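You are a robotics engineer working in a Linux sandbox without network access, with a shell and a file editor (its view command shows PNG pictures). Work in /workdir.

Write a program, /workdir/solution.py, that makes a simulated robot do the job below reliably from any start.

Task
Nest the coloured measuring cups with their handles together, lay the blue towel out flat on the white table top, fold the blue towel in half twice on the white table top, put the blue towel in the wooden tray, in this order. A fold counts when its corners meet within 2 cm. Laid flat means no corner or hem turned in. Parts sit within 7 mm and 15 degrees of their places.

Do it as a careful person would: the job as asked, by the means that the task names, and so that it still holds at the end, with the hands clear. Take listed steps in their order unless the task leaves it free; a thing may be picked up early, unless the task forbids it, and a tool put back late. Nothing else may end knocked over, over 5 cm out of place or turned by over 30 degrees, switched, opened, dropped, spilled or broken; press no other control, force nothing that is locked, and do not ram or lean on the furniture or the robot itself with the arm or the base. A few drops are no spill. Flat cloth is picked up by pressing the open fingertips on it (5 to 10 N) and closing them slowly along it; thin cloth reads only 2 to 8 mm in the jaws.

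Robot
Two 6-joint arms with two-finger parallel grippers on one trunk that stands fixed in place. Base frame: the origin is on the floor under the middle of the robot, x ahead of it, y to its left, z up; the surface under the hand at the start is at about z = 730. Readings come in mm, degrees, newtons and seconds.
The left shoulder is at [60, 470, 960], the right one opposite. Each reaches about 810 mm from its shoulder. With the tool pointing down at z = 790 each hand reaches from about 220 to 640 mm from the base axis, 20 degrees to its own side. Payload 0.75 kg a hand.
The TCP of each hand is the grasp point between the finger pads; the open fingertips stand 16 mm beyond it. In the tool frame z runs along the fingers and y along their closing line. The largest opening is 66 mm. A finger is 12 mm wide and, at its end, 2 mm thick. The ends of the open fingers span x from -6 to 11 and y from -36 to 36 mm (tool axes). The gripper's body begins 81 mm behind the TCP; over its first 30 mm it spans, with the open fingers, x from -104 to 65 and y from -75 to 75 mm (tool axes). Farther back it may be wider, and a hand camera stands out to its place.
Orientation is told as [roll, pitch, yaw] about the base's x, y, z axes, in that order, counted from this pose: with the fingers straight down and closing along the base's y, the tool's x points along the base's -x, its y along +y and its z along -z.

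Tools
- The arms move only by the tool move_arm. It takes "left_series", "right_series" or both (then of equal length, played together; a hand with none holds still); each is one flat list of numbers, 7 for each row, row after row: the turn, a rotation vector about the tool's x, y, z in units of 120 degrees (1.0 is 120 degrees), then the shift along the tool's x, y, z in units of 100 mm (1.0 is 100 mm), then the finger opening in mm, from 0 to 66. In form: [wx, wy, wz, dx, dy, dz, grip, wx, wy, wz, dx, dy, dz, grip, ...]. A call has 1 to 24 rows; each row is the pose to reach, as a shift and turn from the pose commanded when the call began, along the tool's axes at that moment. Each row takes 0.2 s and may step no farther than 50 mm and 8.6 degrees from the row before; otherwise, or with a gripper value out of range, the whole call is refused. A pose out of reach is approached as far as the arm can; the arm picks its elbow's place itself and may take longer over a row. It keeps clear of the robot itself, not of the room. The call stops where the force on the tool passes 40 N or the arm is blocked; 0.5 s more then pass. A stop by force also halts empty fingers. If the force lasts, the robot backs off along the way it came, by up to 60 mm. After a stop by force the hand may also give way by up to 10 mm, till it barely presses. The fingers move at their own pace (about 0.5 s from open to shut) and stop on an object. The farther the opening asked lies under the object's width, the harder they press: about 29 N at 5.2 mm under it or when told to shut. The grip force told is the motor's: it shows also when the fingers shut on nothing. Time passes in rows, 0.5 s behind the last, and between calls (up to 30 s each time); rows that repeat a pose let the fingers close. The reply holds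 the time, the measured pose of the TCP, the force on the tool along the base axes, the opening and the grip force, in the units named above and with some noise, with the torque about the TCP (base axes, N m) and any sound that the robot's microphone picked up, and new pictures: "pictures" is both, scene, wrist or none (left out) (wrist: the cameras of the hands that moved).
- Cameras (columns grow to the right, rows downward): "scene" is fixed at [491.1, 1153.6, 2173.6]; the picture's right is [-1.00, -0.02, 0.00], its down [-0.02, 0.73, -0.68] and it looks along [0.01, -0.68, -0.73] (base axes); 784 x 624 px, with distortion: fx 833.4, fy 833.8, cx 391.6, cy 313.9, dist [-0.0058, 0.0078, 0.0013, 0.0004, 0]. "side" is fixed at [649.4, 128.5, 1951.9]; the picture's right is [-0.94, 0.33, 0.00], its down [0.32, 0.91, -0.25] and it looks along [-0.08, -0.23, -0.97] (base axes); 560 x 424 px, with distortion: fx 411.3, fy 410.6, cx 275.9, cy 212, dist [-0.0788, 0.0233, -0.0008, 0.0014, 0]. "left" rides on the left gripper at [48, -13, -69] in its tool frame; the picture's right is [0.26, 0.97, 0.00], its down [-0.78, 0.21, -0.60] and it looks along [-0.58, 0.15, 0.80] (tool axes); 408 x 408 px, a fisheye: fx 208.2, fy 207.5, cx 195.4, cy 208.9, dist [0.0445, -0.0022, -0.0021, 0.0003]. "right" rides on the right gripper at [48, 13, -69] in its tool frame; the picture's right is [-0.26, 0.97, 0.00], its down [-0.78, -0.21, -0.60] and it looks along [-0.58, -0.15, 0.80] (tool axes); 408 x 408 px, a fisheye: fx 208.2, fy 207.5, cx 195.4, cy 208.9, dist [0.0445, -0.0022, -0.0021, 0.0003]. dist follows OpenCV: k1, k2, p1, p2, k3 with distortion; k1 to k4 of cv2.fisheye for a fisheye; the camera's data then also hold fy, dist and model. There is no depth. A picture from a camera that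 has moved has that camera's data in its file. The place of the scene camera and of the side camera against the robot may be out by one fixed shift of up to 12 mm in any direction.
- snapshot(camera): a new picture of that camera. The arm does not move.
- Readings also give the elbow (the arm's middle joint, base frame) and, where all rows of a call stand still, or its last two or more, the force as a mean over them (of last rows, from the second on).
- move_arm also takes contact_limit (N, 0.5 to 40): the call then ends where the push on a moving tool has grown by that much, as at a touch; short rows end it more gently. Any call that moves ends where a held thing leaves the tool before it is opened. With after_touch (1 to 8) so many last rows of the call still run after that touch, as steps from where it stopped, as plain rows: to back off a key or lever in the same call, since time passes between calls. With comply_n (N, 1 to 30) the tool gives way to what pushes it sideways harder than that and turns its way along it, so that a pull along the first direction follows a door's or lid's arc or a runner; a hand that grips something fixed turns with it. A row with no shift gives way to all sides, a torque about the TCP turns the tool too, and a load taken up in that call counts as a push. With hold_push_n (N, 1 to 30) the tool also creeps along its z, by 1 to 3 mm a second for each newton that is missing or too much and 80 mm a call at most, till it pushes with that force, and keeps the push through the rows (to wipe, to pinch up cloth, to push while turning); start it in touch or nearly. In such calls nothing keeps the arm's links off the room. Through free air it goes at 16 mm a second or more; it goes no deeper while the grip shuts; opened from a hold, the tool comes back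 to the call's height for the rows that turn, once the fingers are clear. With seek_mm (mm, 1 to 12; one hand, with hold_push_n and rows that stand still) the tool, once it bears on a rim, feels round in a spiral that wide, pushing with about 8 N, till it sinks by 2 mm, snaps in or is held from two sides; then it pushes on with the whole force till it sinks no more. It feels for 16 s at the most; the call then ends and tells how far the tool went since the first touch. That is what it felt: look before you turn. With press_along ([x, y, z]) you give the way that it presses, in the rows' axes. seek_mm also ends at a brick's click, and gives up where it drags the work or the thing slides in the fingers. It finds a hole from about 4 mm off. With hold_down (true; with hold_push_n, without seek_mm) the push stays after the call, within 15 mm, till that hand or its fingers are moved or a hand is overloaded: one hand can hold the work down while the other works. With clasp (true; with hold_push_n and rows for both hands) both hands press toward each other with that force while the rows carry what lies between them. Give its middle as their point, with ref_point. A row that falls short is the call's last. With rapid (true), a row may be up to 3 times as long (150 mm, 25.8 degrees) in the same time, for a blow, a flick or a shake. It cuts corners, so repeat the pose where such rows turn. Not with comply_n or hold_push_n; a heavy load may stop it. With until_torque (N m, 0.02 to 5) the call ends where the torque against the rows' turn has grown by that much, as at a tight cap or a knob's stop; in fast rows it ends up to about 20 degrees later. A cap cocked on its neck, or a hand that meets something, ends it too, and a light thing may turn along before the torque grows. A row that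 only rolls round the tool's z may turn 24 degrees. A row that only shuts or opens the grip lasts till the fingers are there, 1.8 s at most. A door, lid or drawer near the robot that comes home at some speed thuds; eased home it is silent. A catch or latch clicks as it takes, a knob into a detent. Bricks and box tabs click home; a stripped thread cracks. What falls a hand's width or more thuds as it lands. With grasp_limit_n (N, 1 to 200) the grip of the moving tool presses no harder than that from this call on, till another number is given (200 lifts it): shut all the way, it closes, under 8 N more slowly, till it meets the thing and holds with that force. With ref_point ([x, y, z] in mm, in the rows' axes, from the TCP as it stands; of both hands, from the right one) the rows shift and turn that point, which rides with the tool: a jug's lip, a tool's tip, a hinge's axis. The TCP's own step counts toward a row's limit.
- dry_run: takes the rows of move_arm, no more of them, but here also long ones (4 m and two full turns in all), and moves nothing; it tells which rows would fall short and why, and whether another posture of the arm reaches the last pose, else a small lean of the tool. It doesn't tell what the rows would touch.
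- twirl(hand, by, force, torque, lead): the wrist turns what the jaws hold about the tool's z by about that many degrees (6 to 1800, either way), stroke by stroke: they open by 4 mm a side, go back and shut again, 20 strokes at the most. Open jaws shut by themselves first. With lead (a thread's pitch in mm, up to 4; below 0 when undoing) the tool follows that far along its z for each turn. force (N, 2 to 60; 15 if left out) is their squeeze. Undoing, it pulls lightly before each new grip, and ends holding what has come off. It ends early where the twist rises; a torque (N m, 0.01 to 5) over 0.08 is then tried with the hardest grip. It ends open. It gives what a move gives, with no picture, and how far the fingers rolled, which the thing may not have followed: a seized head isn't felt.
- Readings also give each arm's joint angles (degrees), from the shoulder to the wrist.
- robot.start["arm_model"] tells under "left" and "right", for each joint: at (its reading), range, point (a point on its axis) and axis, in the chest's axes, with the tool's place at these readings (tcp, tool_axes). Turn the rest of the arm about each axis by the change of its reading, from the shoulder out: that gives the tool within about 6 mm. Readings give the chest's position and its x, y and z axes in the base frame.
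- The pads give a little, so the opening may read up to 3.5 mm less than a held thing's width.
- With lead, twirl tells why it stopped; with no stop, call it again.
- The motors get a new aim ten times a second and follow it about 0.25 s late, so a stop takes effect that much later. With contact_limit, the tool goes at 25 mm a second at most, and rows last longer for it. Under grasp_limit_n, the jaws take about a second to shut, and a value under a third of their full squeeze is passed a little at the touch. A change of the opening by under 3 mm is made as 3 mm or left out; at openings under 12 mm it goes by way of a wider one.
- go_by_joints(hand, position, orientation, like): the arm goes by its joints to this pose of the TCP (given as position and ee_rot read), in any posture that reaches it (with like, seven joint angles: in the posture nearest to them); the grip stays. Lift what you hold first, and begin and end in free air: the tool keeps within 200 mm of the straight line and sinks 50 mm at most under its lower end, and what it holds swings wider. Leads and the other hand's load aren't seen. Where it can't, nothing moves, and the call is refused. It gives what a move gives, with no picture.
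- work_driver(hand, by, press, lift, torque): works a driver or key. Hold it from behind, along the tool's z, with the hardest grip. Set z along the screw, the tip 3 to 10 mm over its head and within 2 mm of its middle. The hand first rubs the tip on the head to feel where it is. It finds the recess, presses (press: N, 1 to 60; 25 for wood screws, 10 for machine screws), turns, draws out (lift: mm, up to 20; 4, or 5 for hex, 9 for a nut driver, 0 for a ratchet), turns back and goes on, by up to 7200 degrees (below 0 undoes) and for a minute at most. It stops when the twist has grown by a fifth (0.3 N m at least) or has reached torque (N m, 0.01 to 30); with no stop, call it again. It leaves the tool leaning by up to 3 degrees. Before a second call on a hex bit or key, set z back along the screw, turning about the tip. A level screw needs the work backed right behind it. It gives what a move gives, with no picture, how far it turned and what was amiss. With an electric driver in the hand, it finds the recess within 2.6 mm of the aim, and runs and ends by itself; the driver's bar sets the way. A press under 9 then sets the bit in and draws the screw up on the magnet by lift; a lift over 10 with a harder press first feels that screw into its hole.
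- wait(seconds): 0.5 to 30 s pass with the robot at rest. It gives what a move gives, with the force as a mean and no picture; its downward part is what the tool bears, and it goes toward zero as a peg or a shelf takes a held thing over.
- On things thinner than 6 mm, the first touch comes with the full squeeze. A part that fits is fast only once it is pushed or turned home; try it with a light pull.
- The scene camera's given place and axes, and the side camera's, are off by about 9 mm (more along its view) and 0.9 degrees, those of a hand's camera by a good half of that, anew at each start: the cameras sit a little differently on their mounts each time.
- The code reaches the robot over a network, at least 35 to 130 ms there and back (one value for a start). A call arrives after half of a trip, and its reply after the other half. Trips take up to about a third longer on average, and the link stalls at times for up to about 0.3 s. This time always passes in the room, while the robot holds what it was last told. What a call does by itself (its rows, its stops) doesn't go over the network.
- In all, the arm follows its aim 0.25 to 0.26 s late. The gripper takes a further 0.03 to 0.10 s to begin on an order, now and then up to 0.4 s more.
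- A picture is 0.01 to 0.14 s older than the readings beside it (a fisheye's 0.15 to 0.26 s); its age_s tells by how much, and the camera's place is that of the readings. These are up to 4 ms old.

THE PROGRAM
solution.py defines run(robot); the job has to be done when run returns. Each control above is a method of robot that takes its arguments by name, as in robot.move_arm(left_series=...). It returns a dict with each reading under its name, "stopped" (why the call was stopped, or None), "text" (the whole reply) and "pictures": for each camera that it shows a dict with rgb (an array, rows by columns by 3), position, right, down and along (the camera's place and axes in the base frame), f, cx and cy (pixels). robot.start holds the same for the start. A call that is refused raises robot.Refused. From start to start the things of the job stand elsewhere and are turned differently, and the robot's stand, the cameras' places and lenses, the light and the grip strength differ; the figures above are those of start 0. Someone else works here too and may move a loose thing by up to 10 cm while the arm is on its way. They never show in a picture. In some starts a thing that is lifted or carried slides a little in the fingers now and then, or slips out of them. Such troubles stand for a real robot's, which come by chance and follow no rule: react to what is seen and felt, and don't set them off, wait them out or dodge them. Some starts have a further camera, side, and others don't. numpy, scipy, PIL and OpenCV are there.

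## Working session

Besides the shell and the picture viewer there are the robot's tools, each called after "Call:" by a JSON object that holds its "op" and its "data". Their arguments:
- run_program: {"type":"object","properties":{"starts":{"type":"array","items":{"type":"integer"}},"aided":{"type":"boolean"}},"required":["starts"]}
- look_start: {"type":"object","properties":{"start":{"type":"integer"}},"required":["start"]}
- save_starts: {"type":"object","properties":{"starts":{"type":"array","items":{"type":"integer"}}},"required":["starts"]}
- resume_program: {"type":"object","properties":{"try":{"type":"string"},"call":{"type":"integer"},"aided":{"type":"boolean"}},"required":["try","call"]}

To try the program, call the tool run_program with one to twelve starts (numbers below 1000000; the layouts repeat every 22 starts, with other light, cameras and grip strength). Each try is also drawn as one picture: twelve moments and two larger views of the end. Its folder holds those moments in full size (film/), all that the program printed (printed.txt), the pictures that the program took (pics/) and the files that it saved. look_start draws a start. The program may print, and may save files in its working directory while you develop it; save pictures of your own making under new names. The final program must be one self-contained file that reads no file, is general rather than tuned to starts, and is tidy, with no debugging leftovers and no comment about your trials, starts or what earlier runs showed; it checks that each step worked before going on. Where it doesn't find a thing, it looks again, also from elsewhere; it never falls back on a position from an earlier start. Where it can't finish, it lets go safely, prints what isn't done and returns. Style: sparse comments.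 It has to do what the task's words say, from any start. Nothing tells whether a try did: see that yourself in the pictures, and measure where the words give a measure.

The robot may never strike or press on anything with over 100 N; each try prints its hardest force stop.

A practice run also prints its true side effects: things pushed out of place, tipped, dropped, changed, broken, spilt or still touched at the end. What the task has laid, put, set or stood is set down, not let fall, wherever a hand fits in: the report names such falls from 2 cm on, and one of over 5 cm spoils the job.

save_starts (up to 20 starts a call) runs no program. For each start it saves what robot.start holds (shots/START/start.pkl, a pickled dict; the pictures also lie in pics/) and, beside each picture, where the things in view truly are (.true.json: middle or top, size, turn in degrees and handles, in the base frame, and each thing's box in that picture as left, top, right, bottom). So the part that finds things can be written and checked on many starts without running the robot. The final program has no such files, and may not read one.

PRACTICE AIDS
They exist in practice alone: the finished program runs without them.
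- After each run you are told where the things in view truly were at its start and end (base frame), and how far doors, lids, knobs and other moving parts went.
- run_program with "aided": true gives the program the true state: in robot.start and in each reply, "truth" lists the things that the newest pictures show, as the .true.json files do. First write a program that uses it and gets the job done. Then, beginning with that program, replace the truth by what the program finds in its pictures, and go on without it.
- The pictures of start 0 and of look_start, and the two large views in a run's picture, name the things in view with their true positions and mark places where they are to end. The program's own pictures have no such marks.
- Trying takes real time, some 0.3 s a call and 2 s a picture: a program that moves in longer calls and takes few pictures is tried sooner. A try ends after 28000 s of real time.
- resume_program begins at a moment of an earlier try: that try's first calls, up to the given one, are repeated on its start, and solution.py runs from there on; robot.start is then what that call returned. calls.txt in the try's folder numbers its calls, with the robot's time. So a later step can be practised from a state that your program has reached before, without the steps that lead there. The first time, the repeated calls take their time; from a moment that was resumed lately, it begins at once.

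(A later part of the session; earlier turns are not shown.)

```bash
cd /workdir && cat src/p7_towel.py
```

```text
# ---------------------------------------------------------------- spreading, folding and stowing the towel

class Fold:
    """A fold made by pinching both ends of its crease, lifting, and laying the doubled towel down again.

    The crease ends up at place, with the cloth trailing toward the given bearing. The hands face each other (1) or
    stand back to back (-1). Stations are distances from place, heights, rolls of the hands, and the share of their
    lean that they keep: a hand that rights itself before the corners have landed makes them curl.
    """

    def __init__(self, opening, push, insets, facing, place, room, trailing, stations):
        self.opening, self.push, self.insets, self.facing = opening, push, insets, facing
        self.place, self.room, self.trailing, self.stations = place, room, trailing, stations


FOLDS = [Fold(50, 6.0, (18, 18), 1, (340, -25), 166, -12,
              [(190, 230, 10, 1), (270, 225, 15, 1), (250, 202, 15, 1), (215, 190, 15, 1), (185, 173, 15, 1),
               (140, 140, 20, 0.85), (70, 70, 22, 0.5), (20, 10, 25, 0.25)]),
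         Fold(66, 9.0, (17, 25), -1, (415, -95), 215, 45,
              [(100, 150, 10, 1), (185, 145, 15, 1), (172, 126, 15, 1), (142, 113, 15, 1), (115, 96, 18, 1),
               (70, 62, 22, 0.9), (20, 12, 22, 0.8)])]
SIZES = [(WIDTH - 7, LENGTH - 7), (LENGTH / 2 - 6, WIDTH - 2), (LENGTH / 2, WIDTH / 2)]
HANG = 262.0


class Towel:
    def __init__(self, rig, cups):
        self.rig, self.cups = rig, cups
        self.sides = {rig.left: 1, rig.right: -1}
        self.tray = self.heights = self.lane = self.near = None
        self.middle = -90.0
        self.laid = []
        self.misses = self.trails = self.lays = 0
        self.scoop = 42, 5, 68, 46, 4  # DEBUG

    # What is where

    def look_at_tray(self, pictures=1):
        """Finds the tray and notes how high things stand on the table. Returns the pictures."""
        rig, arm, views = self.rig, self.rig.right, []
        arm.grip = OPEN
        place = at((450, -470), 0) if self.tray is None else self.tray[:3, 3]
        for aside in ((0, -70), (90, 0), (-90, 0), (0, 150)):
            bring(rig, {arm: outstretched(arm, fingertips(at(place[:2] + aside, TABLE + 270), 90))})
            views += rig.look(arm)
            tray = find_tray(views)
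            if tray is not None:
                self.tray = tray
                if len(views) >= pictures and norm((tray[:3, 3] - place)[:2]) < 45 + 100 * (len(views) > 1):
                    break
        if self.tray is None:
            raise Trouble("the tray is not to be seen")
        outside = (np.abs(carry(inv(self.tray), MAP)[..., :2]) - np.array(TRAY[:2]) / 2).max(-1)
        self.heights = np.float32(np.where(outside > 0, 0, np.where(outside > -12, TRAY[2], TRAY_FLOOR)))
        for cup in self.cups:
            for point, radius in zip(*cup.footprint()):
                self.heights[norm((MAP - point)[..., :2]) < radius] = cup.foot + cup.height - TABLE
        lane, ys = self.heights[:, np.abs(MAP[0, :, 0] - 430) < 150].any(1), MAP[:, 0, 1]
        self.lane = ys[lane & (ys < -90)].max(initial=-400), ys[lane & (ys > -90)].min(initial=220)
        self.middle = np.clip(np.mean(self.lane), -130, -55)
        return views

    def chart(self, *places):
        """Looks down from each of the places, which give a point and a yaw per arm."""
        views = []
        for place in places:
            for arm in place:
                arm.grip = OPEN
            bring(self.rig, {arm: outstretched(arm, fingertips(at(point, TABLE + 235), yaw)) for arm, (point, yaw) in place.items()})
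            views += self.rig.look(*place)
        return Chart(views)

    def scan(self):
        chart = self.chart(*[{arm: ((x, self.middle + 15 + side * aside), -10 * side) for arm, side in self.sides.items()}
                             for x, aside in ((335, 150), (490, 170))])
        self.near = near_edge(chart.views) if self.near is None else self.near
        return chart

    def touches(self, T):
        points = carry(T, HAND)
        heights = on_map(cv2.dilate(self.heights, disc(7)), points[None])[0]
        return ((heights > TRAY_FLOOR) & (points[:, 2] < TABLE + heights + 8)).any()

    # Taking hold and letting go

    def pinch_pose(self, arm, bites, slack=20, flips=(0,)):
        """The easiest pose for one of the pinches, each a point and the bearing of its ridge; or None."""
        options = []
        for rank, (point, yaw) in enumerate(bites):
            point = at(point, TABLE + min(TRAY_FLOOR, on_map(self.heights, point[None, None])[0, 0]))
            for twist, flip, lean in itertools.product(range(-slack, slack + 1, 10), flips, (0, 10, -10, 20, -20, 28, -28, 35, -35)):
                T = fingertips(point, yaw + twist + flip, lean)
                if strain(arm, T) < 578 and clearance(T) > 0:
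                    options.append((15 * rank + abs(lean) + 2 * abs(twist) + 0.1 * flip + 0.6 * max(0, strain(arm, T) - 550), T))
        for _, T in sorted(options, key=lambda option: option[0]):
            qs = [reach_for(arm, shifted(T, UP * h)) for h in (0, 80)]
            if all(q is not None and arm.room(q) > 2 and q[4] > 12 for q in qs) and not self.touches(T):
                return T
        return None

    def bites(self, chart, corner):
        """Pinches at the corner; after a miss they lie farther in and come in the other order."""
        bites = [(point + heading(corner.inward) * 5 * (self.misses % 4), yaw) for point, yaw in chart.bites(corner, PINCH)]
        return bites[::-1] if self.misses % 2 else bites

    def pinch(self, poses):
        rig, arms = self.rig, list(poses)
        hover(rig, poses, PINCH)
        alight(rig, poses)
        rub(rig, arms, 9, PRESS + 1.5 * (self.misses % 3))
        nip(rig, arms)
        print('   shut', [(arm.name, tip_of(poses[arm]).round(), arm.width, arm.squeeze) for arm in poses])  # DEBUG
        self.misses += 1
        if not all(arm.holds() for arm in arms):
            rub(rig, arms, PINCH)
            raise Trouble("a pinch missed the towel")
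        sweep(rig, [{arm: shifted(arm.wanted(), UP * h) for arm in arms} for h in (8, 25, 70)], 35)
        note(rig.robot, 'pinch', w=[(arm.name, arm.width, arm.squeeze) for arm in poses])  # DEBUG
        self.misses = 0

    def withdraw(self, arms):
        """Opens the hands that are low and lifts them clear."""
        arms = [arm for arm in arms if tip_of(arm.wanted())[2] < TABLE + 110]
        if arms:
            self.rig.fingers(arms, PINCH)
            self.rig.follow({arm: [outstretched(arm, shifted(arm.wanted(), UP * h)) for h in (25, 100)] for arm in arms})

    def retried(self, arm, attempt):
        """Lets one hand try up to three times while the other keeps its hold."""
        for retries in (2, 1, 0):
            try:
                return attempt()
            except Trouble as trouble:
                if not retries or not any(other.holds() for other in self.rig.arms if other is not arm):
                    raise
                print(trouble)
                self.withdraw([arm])

    def let_go(self):
        """Lays down whatever the hands still hold and lifts them clear."""
        rig, paths = self.rig, {}
        holding = [arm for arm in rig.arms if arm.holds()]
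        self.withdraw([arm for arm in rig.arms if arm not in holding])
        if len(holding) == 1:
            park(rig, rig.left if holding[0] is rig.right else rig.right)
        for arm in holding:
            spot = tip = tip_of(arm.wanted())
            if tip[2] > TABLE + 130:
                aside = 180 if len(holding) == 2 else 80
                spot = at(tip[:2].clip((320, self.middle - aside), (520, self.middle + aside)), 0)
            low = TABLE + 18 + on_map(cv2.dilate(self.heights, disc(45)), spot[None, None])[0, 0]
            yaw = bearing(arm.wanted()[:3, 1]) - 90
            paths[arm] = [outstretched(arm, fingertips(at(spot, z), yaw)) for z in ((tip[2] + low) / 2, low)]
        if holding:
            rig.follow(paths, step=25)
            self.withdraw(holding)

    # From a heap to a bare hem

    def grab(self, chart):
        """Pinches the heap with the right hand, best by the corner that has trailed. Else the left hand draws it nearer."""
        rig = self.rig
        corners = sorted(chart.corners, key=lambda corner: corner.tip[1] * (-1 if self.trails else 1) - 20 * corner.square)
        inside = MAP[cv2.erode(chart.mask, disc(20)) > 0][::60]
        spots = [self.bites(chart, corner) for corner in corners]
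        spots += [[(point, 45), (point, -45)] for point in inside[norm(inside - rig.right.shoulder).argsort()]]
        for arm, other in (rig.arms[::-1], rig.arms):
            for bites in spots[self.misses // 2:] + spots:
                grasp = self.pinch_pose(arm, bites, 40)
                if grasp is not None:
                    park(rig, other)
                    self.pinch({arm: grasp})
                    if arm is rig.left:
                        sweep(rig, [{arm: outstretched(arm, fingertips(np.array([380, -60, TABLE + 250]), -45))}])
                    return
        raise Trouble("the towel is out of reach")

    def trail(self):
        """Hangs the towel from the right hand and draws it out so that its lowest corner trails. Returns its length."""
        rig, left, right = self.rig, self.rig.left, self.rig.right
        top = np.array([360, 88, TABLE + 535])
        bring(rig, {right: outstretched(right, fingertips(np.array([380, -120, TABLE + 300]), 20, 20, 50))})
        sweep(rig, [{right: fingertips(top, 60, 80)}], 30)
        left.grip = OPEN
        bring(rig, {left: fingertips(np.array([370, 320, TABLE + 140]), -92, 40)})
        length = hanging_length(rig.look(left)[0], tip_of(right.tool()))
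        note(rig.robot, 'hang', length=length, tip=tip_of(right.tool()))  # DEBUG
        scale = np.clip(length + 20, 320, 520)
        sweep(rig, [{right: outstretched(right, fingertips(np.array([x, top[1] - scale * run, TABLE + scale * height]), yaw, 22))}
                    for x, run, height, yaw in ((358, 0.04, 0.94, 65), (355, 0.21, 0.8, 75), (350, 0.58, 0.51, 90), (340, 0.94, 0.21, 90))])
        return length

    def take_end(self):
        """Pinches the trailing corner with the left hand."""
        left = self.rig.left
        chart = self.chart({left: ((310, 0), 0)}, {left: ((390, -60), 0)})
        corner = max(chart.corners, key=lambda corner: corner.tip[1], default=None)
        if corner is None:
            raise Trouble("the towel's lowest corner is not to be seen")
        note(self.rig.robot, 'end', corner=corner.__dict__)  # DEBUG
        grasp = self.pinch_pose(left, self.bites(chart, corner), 40)
        if grasp is None:
            raise Trouble("the towel's lowest corner is out of reach")
        self.pinch({left: grasp})

    def take_hem(self):
        """Pinches the far end of the long hem that starts in the left hand. Returns the hem, or None if it is covered."""
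        right = self.rig.right
        chart = self.chart({right: ((310, self.middle - 150), 10)}, {right: ((350, self.middle - 20), 20)})
        held = at(tip_of(self.rig.left.tool()), TABLE) + 28 * heading(90)
        options = [(chart.hem(held, corner.tip), corner) for corner in chart.corners
                   if 370 < norm(corner.tip - held) < 460 and corner.tip[0] < held[0] - 120]
        score, corner = max(options, key=lambda option: option[0], default=(0, None))
        note(self.rig.robot, 'hem', score=score, held=held, corner=corner and corner.__dict__)  # DEBUG
        grips = self.corner_grips(chart, {right: corner}, corner.tip - held) if score > 0.6 else None
        if grips is None:
            return None
        self.pinch(grips)
        return corner.tip - held

    def double_over(self, chart):
        """Lays the towel out doubled along a diagonal, which bares a long hem, and opens it by that hem."""
        rig, left, right = self.rig, self.rig.left, self.rig.right
        self.laid = []
        self.grab(chart)
        if not right.holds():
            return self.let_go()
        length = self.trail()
        self.trails += 1
        if length < 395 - 5 * self.trails:
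            return self.let_go()
        self.retried(left, self.take_end)
        self.trails = 0

        def pair(x, height, width):
            return {arm: outstretched(arm, fingertips(np.array([x, self.middle - 12 + side * width / 2, TABLE + height]), -90 * side, 10))
                    for arm, side in self.sides.items()}

        width = min(norm(tip_of(left.tool()) - tip_of(right.tool())), 410)
        sweep(rig, [pair(340, 240, width)], 25)
        width = tauten(rig, lambda width: pair(330, 320, width), width, 455, 18)
        self.drape_away(lambda x, height: pair(x, height, width), 235 if width > 385 else HANG)
        self.withdraw([right])
        hem = self.retried(right, self.take_hem)
        return self.withdraw([left]) if hem is None else self.lay_roughly(hem)

    # From a bare hem to a flat towel

    def hems(self, chart):
        """Long hems that lie on top: how promising each is, its corners from the left, and whether it is the near one."""
        found = []
        for a, b in itertools.permutations(chart.corners, 2):
            if 335 < norm(b.tip - a.tip) < 455 and abs((b.tip - a.tip)[1]) > 200:
                score, near = chart.hem(a.tip, b.tip), b.tip[1] < a.tip[1]
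                print('   hem', a.tip[:2], b.tip[:2], round(score, 2), a.square, b.square, round(chart.bulge(a.tip, b.tip)))  # DEBUG
                if score > 0.6:
                    score += 2 * (a.square and b.square) - chart.bulge(a.tip, b.tip) / 20
                    score -= 1.2 * (near == self.laid[-1] if self.laid else not near) + 2.5 * (self.laid[-3:] == [near] * 3)
                    found.append((score, (a, b) if near else (b, a), near))
        return sorted(found, key=lambda option: -option[0])

    @staticmethod
    def crease_lean(arm, point, yaw):
        return next((lean for lean in range(20, 36, 2) if strain(arm, fingertips(point, yaw, lean)) < 556), 36)

    def threshold(self):
        """The least x at which the hands may start to lay the towel away from the robot."""
        return max(self.near - 20, 225)

    def site(self):
        """The middle of the place for the flat towel, and the bearing of its short sides."""
        free, taken = (cv2.distanceTransform(np.uint8(mask), cv2.DIST_L2, 5) * CELL for mask in (self.heights == 0, self.heights > 0))
        free -= taken
        s, t = np.meshgrid(np.linspace(-WIDTH / 2, WIDTH / 2 + 60, 12), [-LENGTH / 2, LENGTH / 2])
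        best = -math.inf, None
        for angle in (-12, -8, -4, 0):
            d, n = heading(angle), heading(angle + 90)
            for x, y in itertools.product(range(390, 461, 10), range(-120, -29, 5)):
                middle = np.array([x, y, TABLE])
                sides = middle + s[..., None] * d + t[..., None] * n
                camera = middle - 110 * d + (LENGTH / 2 + 45) * n
                ends = {arm: middle - side * 126 * d for arm, side in self.sides.items()}
                ends = {arm: fingertips(end, angle, self.crease_lean(arm, end, angle)) for arm, end in ends.items()}
                far_corner = norm((middle + WIDTH / 2 * d + LENGTH / 2 * n - self.rig.left.shoulder)[:2])
                margins = np.array([on_map(free, sides).min(), 15 + on_map(free, camera[None, None]).min(),
                                    sides[..., 0].min() - self.near + 15, max(10, 655 - far_corner),
                                    590 - max(strain(arm, T) for arm, T in ends.items()), 20 + 2 * clearance(ends[self.rig.left]), -45 - y])
                best = max(best, (-np.exp(-margins / 10).sum(), (middle, angle)), key=lambda option: option[0])
        return best[1]

    def corner_grips(self, chart, corners, hem):
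        """Pinches at the corners whose ridges run along the hem between them, or None."""
        poses = {}
        for arm, corner in corners.items():
            bites = sorted(self.bites(chart, corner), key=lambda bite: -abs(heading(bite[1]) @ hem))
            poses[arm] = self.pinch_pose(arm, bites, 30, (0, 180))
        return None if any(T is None for T in poses.values()) else poses

    def holding(self, hem, middle, angle, slack):
        """The distance at which the hands about stretch the hem, and their poses as they carry it across the given place."""
        rig, d, n = self.rig, heading(angle), heading(angle + 90)
        yaws = {arm: side * np.clip(side * (yaw_at(arm, arm.wanted()) + wrap(angle - 90 - bearing(hem))), -170, 100)
                for arm, side in self.sides.items()}

        def pair(s, height, width, tilt=0):
            return {arm: outstretched(arm, tilted(fingertips(middle + s * d + side * width / 2 * n + UP * height, yaws[arm]), tilt, angle))
                    for arm, side in self.sides.items()}

        return norm(tip_of(rig.left.wanted()) - tip_of(rig.right.wanted())) + np.clip(LENGTH - 7 - norm(hem), 0, slack), pair

    def drape_away(self, pair, hang):
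        """Lays hanging cloth down from the table's near edge on. pair gives the hands' poses for an x and a height."""
        start = self.threshold()
        sweep(self.rig, [pair(start, 1.25 * hang)], 30)
        sweep(self.rig, [pair(start + x, height) for x, height in draping(hang, hang + 65)])

    def lay_roughly(self, hem):
        """Lays the towel away from the robot by the corners in the hands, which leaves the other two clean."""
        rig = self.rig
        width, pair = self.holding(hem, np.array([0, self.middle, TABLE]), 0, 10)
        self.laid.append(False)
        self.used = 'rough'  # DEBUG
        sweep(rig, [pair(370, 200, width - 10)], 30)
        width = tauten(rig, lambda width: pair(400, 320, width), width - 6, width + 30, 9)
        self.drape_away(lambda x, height: pair(x, height, width), HANG)
        self.withdraw(rig.arms)

    def lay_flat(self, corners):
        """Lifts the towel by its clean near hem and draws it down toward the robot. Tells whether it could try."""
        rig, poses = self.rig, {}
        for (arm, side), corner in zip(self.sides.items(), corners):
            yaw = corner.inward - 45 * side
            point = corner.apex + 11 * heading(yaw) + (3 + PINCH / 2 + 2 * (self.misses % 4)) * heading(yaw + 90 * side)
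            poses[arm] = self.pinch_pose(arm, [(point, yaw)], 0, (0, 180))
            if poses[arm] is None:
                return False
        self.used = 'F'  # DEBUG
        middle, angle = self.site()
        d, n, hang = heading(angle), heading(angle + 90), WIDTH - PINCH - 6
        self.pinch(poses)
        width, pair = self.holding(corners[1].tip - corners[0].tip, middle, angle, 50)
        self.laid.append(True)
        self.lays += 1
        sweep(rig, [pair(-30, 200, width - 10)], 30)
        width = tauten(rig, lambda width: pair(60, 320, width), width - 6, width + 5, 11)
        start = next(s for s in range(290, 0, -10) if norm((middle + s * d + width / 2 * n - rig.left.shoulder)[:2]) < 735)
        end = WIDTH / 2 - hang
        sweep(rig, [pair(start, 1.2 * hang, width)], 30)
        rig.note(rig.robot.wait(seconds=0.7))
        probe(rig, 'hanging', 'scene')  # DEBUG
        sweep(rig, [pair(start - s, height, width, -30 * np.clip(1.5 - 2 * height / hang, 0, 1))
                    for s, height in draping(hang, start - end + 6)])
        for arm in rig.arms:
            arm.trim()
        sweep(rig, [pair(end - 6, 10, width, -30), pair(end, 3, width)], 6)
        # The inner fingertips stay put while the outer ones smooth the hem down.
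        rub(rig, rig.arms, PINCH + 8, 6, -(PINCH / 2 + 10) * d)
        rise(rig, rig.arms)
        return True

    def spread(self, chart):
        """Takes one step toward a flat towel. A hem that hung free in one lay is clean for the next."""
        if len(self.laid) < 9 and not self.trails and chart.area > 0.4 * LENGTH * WIDTH:
            for _, corners, near in self.hems(chart):
                clean = all(corner.square for corner in corners) and (self.laid or chart.area > 0.9 * LENGTH * WIDTH)
                if near and clean and self.misses % 4 < 3 and self.lay_flat(corners):
                    return
                hem = corners[1].tip - corners[0].tip
                grips = self.corner_grips(chart, dict(zip(self.rig.arms, corners)), hem)
                if grips is not None:
                    self.pinch(grips)
                    return self.lay_roughly(hem)
        return self.double_over(chart)

    def close_up(self, arm, corner):
        """A pose from which the hand's camera sees the corner from near by."""
        for yaw in np.array([0, -45, 45, -90, 90, -135, 135]) * self.sides[arm]:
            T = outstretched(arm, fingertips(corner - 45 * heading(yaw) + UP * 55, yaw))
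            if clearance(T) > 0 and not self.touches(T) and reach_for(arm, T) is not None:
                return T
        return outstretched(arm, fingertips(corner + UP * 135, 0))

    def corner_views(self, box):
        rig, views = self.rig, []
        for corners in ((box[3], box[2]), (box[0], box[1])):
            poses = {arm: self.close_up(arm, corner) for arm, corner in zip(rig.arms, corners)}
            bring(rig, {arm: shifted(T, UP * 60) for arm, T in poses.items()})
            rig.follow({arm: [T] for arm, T in poses.items()})
            views += rig.look(*rig.arms)
            rig.follow({arm: [shifted(T, UP * 60)] for arm, T in poses.items()})
        return views

    def lies_flat(self, chart):
        """A white corner looks blunt from afar, so a doubtful one is looked at from near by."""
        leeway = 2 * max(0, self.lays - 10)
        error, blunt = chart.flaws(*SIZES[0])
        if error > 12 + leeway or blunt > 17 + leeway or chart.area < (0.95 - leeway / 400) * LENGTH * WIDTH:
            return False
        if abs(bearing(np.diff(chart.rectangle(), axis=0)[0]) + 95) > 25:
            return False
        return blunt < 7 + leeway or Chart(chart.views + self.corner_views(chart.rectangle())).flaws(*SIZES[0])[1] < 8.5 + leeway

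    # Folding

    def bar(self, fold, centre, width, trailing, leans, roll=0):
        """The hands' poses at the two ends of a crease."""
        return {arm: tilted(fingertips(centre + side * width / 2 * heading(trailing + 90), trailing - 90 * side * fold.facing,
                                       side * fold.facing * lean), roll, trailing)
                for (arm, side), lean in zip(self.sides.items(), leans)}

    def find_crease(self, chart, fold):
        """Brings the hands over the towel's middle line. Returns its middle, their distance, its normal and their leans."""
        rig, box = self.rig, chart.rectangle()
        ends = np.array([box[0] + box[1], box[2] + box[3]]) / 2
        along = unit(ends[1] - ends[0])
        aside = np.cross(UP, along)
        stripe = math.copysign(6.5, dark_stripe(chart.shade, ends.mean(0) - 35 * along, aside, along))
        ends += np.outer([fold.insets[0], -fold.insets[1]], along)
        width = norm(ends[1] - ends[0])
        leans = np.array([self.crease_lean(arm, end, bearing(along)) for arm, end in zip(rig.arms, ends)])
        leans[0] = max(leans[0], leans[1] - 3 * fold.facing)
        # The checks, seen from near by, mark the middle line more finely than the outline does.
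        hover(rig, self.bar(fold, ends.mean(0), width, bearing(aside), leans), fold.opening)
        shade = mosaic(rig.look(*rig.arms), blueness, TABLE + 2)[0]
        shifts = np.array([dark_stripe(shade, end, aside, way * along) for end, way in zip(ends, (1, -1))]) - stripe
        ends += np.outer(((shifts + CHECKS / 2) % CHECKS - CHECKS / 2).clip(-9, 9), aside)
        note(rig.robot, 'crease', ends=ends, shifts=shifts, stripe=stripe, box=box, leans=leans)  # DEBUG
        return ends.mean(0), width, bearing(ends[1] - ends[0]) + 90, leans

    def pinch_crease(self, poses, fold):
        rig = self.rig
        alight(rig, poses)
        rub(rig, rig.arms, 11, fold.push)
        nip(rig, rig.arms)

    def fold(self, chart, fold):
        """Halves the towel from left to right."""
        rig = self.rig
        middle, width, lying, leans = self.find_crease(chart, fold)
        self.pinch_crease(self.bar(fold, middle, width, lying, leans), fold)
        probe(rig, 'shut', 'left', 'right')  # DEBUG
        if not all(arm.holds() and arm.width < 15 for arm in rig.arms):
            rub(rig, rig.arms, fold.opening, fold.push)
            rise(rig, rig.arms)
            raise Trouble("the crease did not come up between the fingers")
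        d = heading(fold.trailing)
        place = at((fold.place[0], min(fold.place[1], self.lane[1] - fold.room)), TABLE)
        stations = [(middle + UP * h, width + wider, lying, leans, 0) for h, wider in ((10, 0), (40, 2), (fold.stations[0][1] - 12, 4))]
        stations += [(place + s * d + UP * height, width + 4, fold.trailing if k else (lying + fold.trailing) / 2, share * leans, roll)
                     for k, (s, height, roll, share) in enumerate(fold.stations)]
        stations = [{arm: rolled(arm, T, station[2]) for arm, T in self.bar(fold, *station).items()} for station in stations]
        sweep(rig, stations[:5])
        probe(rig, 'hanging', 'scene')  # DEBUG
        sweep(rig, stations[5:], 15)
        probe(rig, 'landed', 'scene')  # DEBUG
        rig.fingers(rig.arms, 24)
        rig.follow({arm: [outstretched(arm, shifted(T, UP * height - s * d)) for s, height in ((22, 14), (34, 70))]
                    for arm, T in stations[-1].items()}, step=15)

    # Stowing

    def scoop_up(self, box):
        """Takes the folded towel by its short open edge, which clamps all four layers, and lifts it."""
        rig, arm = self.rig, self.rig.right
        depth, push, aside = self.scoop[:3]
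        inward = bearing(box[2] - box[1]) + 90
        pin = box[2] + aside * heading(inward + 90) + depth * heading(inward)
        hover(rig, {arm: scooping(pin, inward, OPEN)}, OPEN)
        alight(rig, {arm: scooping(pin, inward, OPEN)})
        openings = steps(OPEN, 14)
        stroke(rig, {arm: [shifted(scooping(pin, inward, opening), UP * 2) for opening in openings]}, openings, push)
        nip(rig, [arm])
        probe(rig, 'scooped', 'right')  # DEBUG
        sweep(rig, [{arm: outstretched(arm, scooping(pin + s * heading(inward) + UP * height, inward, 0))}
                    for s, height in ((0, 12), (10, 70), (50, 160), (70, 235))])
        probe(rig, 'lifted', 'scene')  # DEBUG

    def lay_down(self, middle, inward):
        """Lays the folded towel down as it lay before, around this middle and drawn against the given bearing."""
        rig, arm, d = self.rig, self.rig.right, heading(inward)
        depth, _, aside, opening, push = self.scoop
        pin, hang = middle - (LENGTH / 4 - depth) * d + (aside - WIDTH / 4) * heading(inward + 90), LENGTH / 2 - depth + 7
        path = [(hang + 20, hang + 55)] + [(hang + 20 - s, height) for s, height in draping(hang, hang + 20)]
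        stations = [{arm: rolled(arm, scooping(pin + s * d + UP * height, inward, 0, 10), inward)} for s, height in path]
        sweep(rig, stations[:1])
        probe(rig, 'hanging', 'scene')  # DEBUG
        sweep(rig, stations[1:], 15)
        rig.lower({arm: scooping(pin, inward, 0, 10)}, [12, 3])
        probe(rig, 'landed', 'scene')  # DEBUG
        openings = steps(6, opening)
        stroke(rig, {arm: [shifted(scooping(pin, inward, opening, 10), UP * 3) for opening in openings]}, openings, push)
        rise(rig, [arm], 80)

    def stow(self, box):
        park(self.rig, self.rig.left)
        self.look_at_tray()
        self.scoop_up(box)
        self.lay_down(self.tray[:3, 3], yaw_of(self.tray) + 180 * (self.tray[0, 3] < 485))

    def stowed(self):
        """Tells whether the towel lies folded within the tray, and returns what is seen of it."""
        chart = Chart(self.look_at_tray(2), TABLE + TRAY_FLOOR + 3)
        inside = chart.whole and (np.abs(carry(inv(self.tray), chart.outline)[:, :2]) < np.array(TRAY[:2]) / 2 - 5).all()
        return inside and self.folded(chart, 2), chart

    @staticmethod
    def folded(chart, folds):
        error, blunt = chart.flaws(*SIZES[folds])
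        return error < 15 and blunt < 17

    def finish(self):
        folds = None
        for _ in range(45):
            try:
                if self.tray is None:
                    self.look_at_tray()
                chart = self.scan()
                if not chart.whole:
                    chart = Chart(chart.views + self.look_at_tray(2))
                if not chart.found:
                    raise Trouble("the towel is not to be seen")
                stages = () if folds is None or on_map(self.heights, chart.outline[None]).any() else range(max(folds, 1), min(folds + 2, 3))
                folds = next((stage for stage in stages if self.folded(chart, stage)), None)
                if folds is None and self.lies_flat(chart):
                    folds, self.laid = 0, []
                if folds is None:
                    self.spread(chart)
                elif folds < 2:
                    self.fold(chart, FOLDS[folds])
                else:
                    self.stow(chart.rectangle())
                    if self.stowed()[0]:
                        return
            except Trouble as trouble:
                print(trouble)
                self.let_go()
        raise Trouble("the towel is not folded in the tray")
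```

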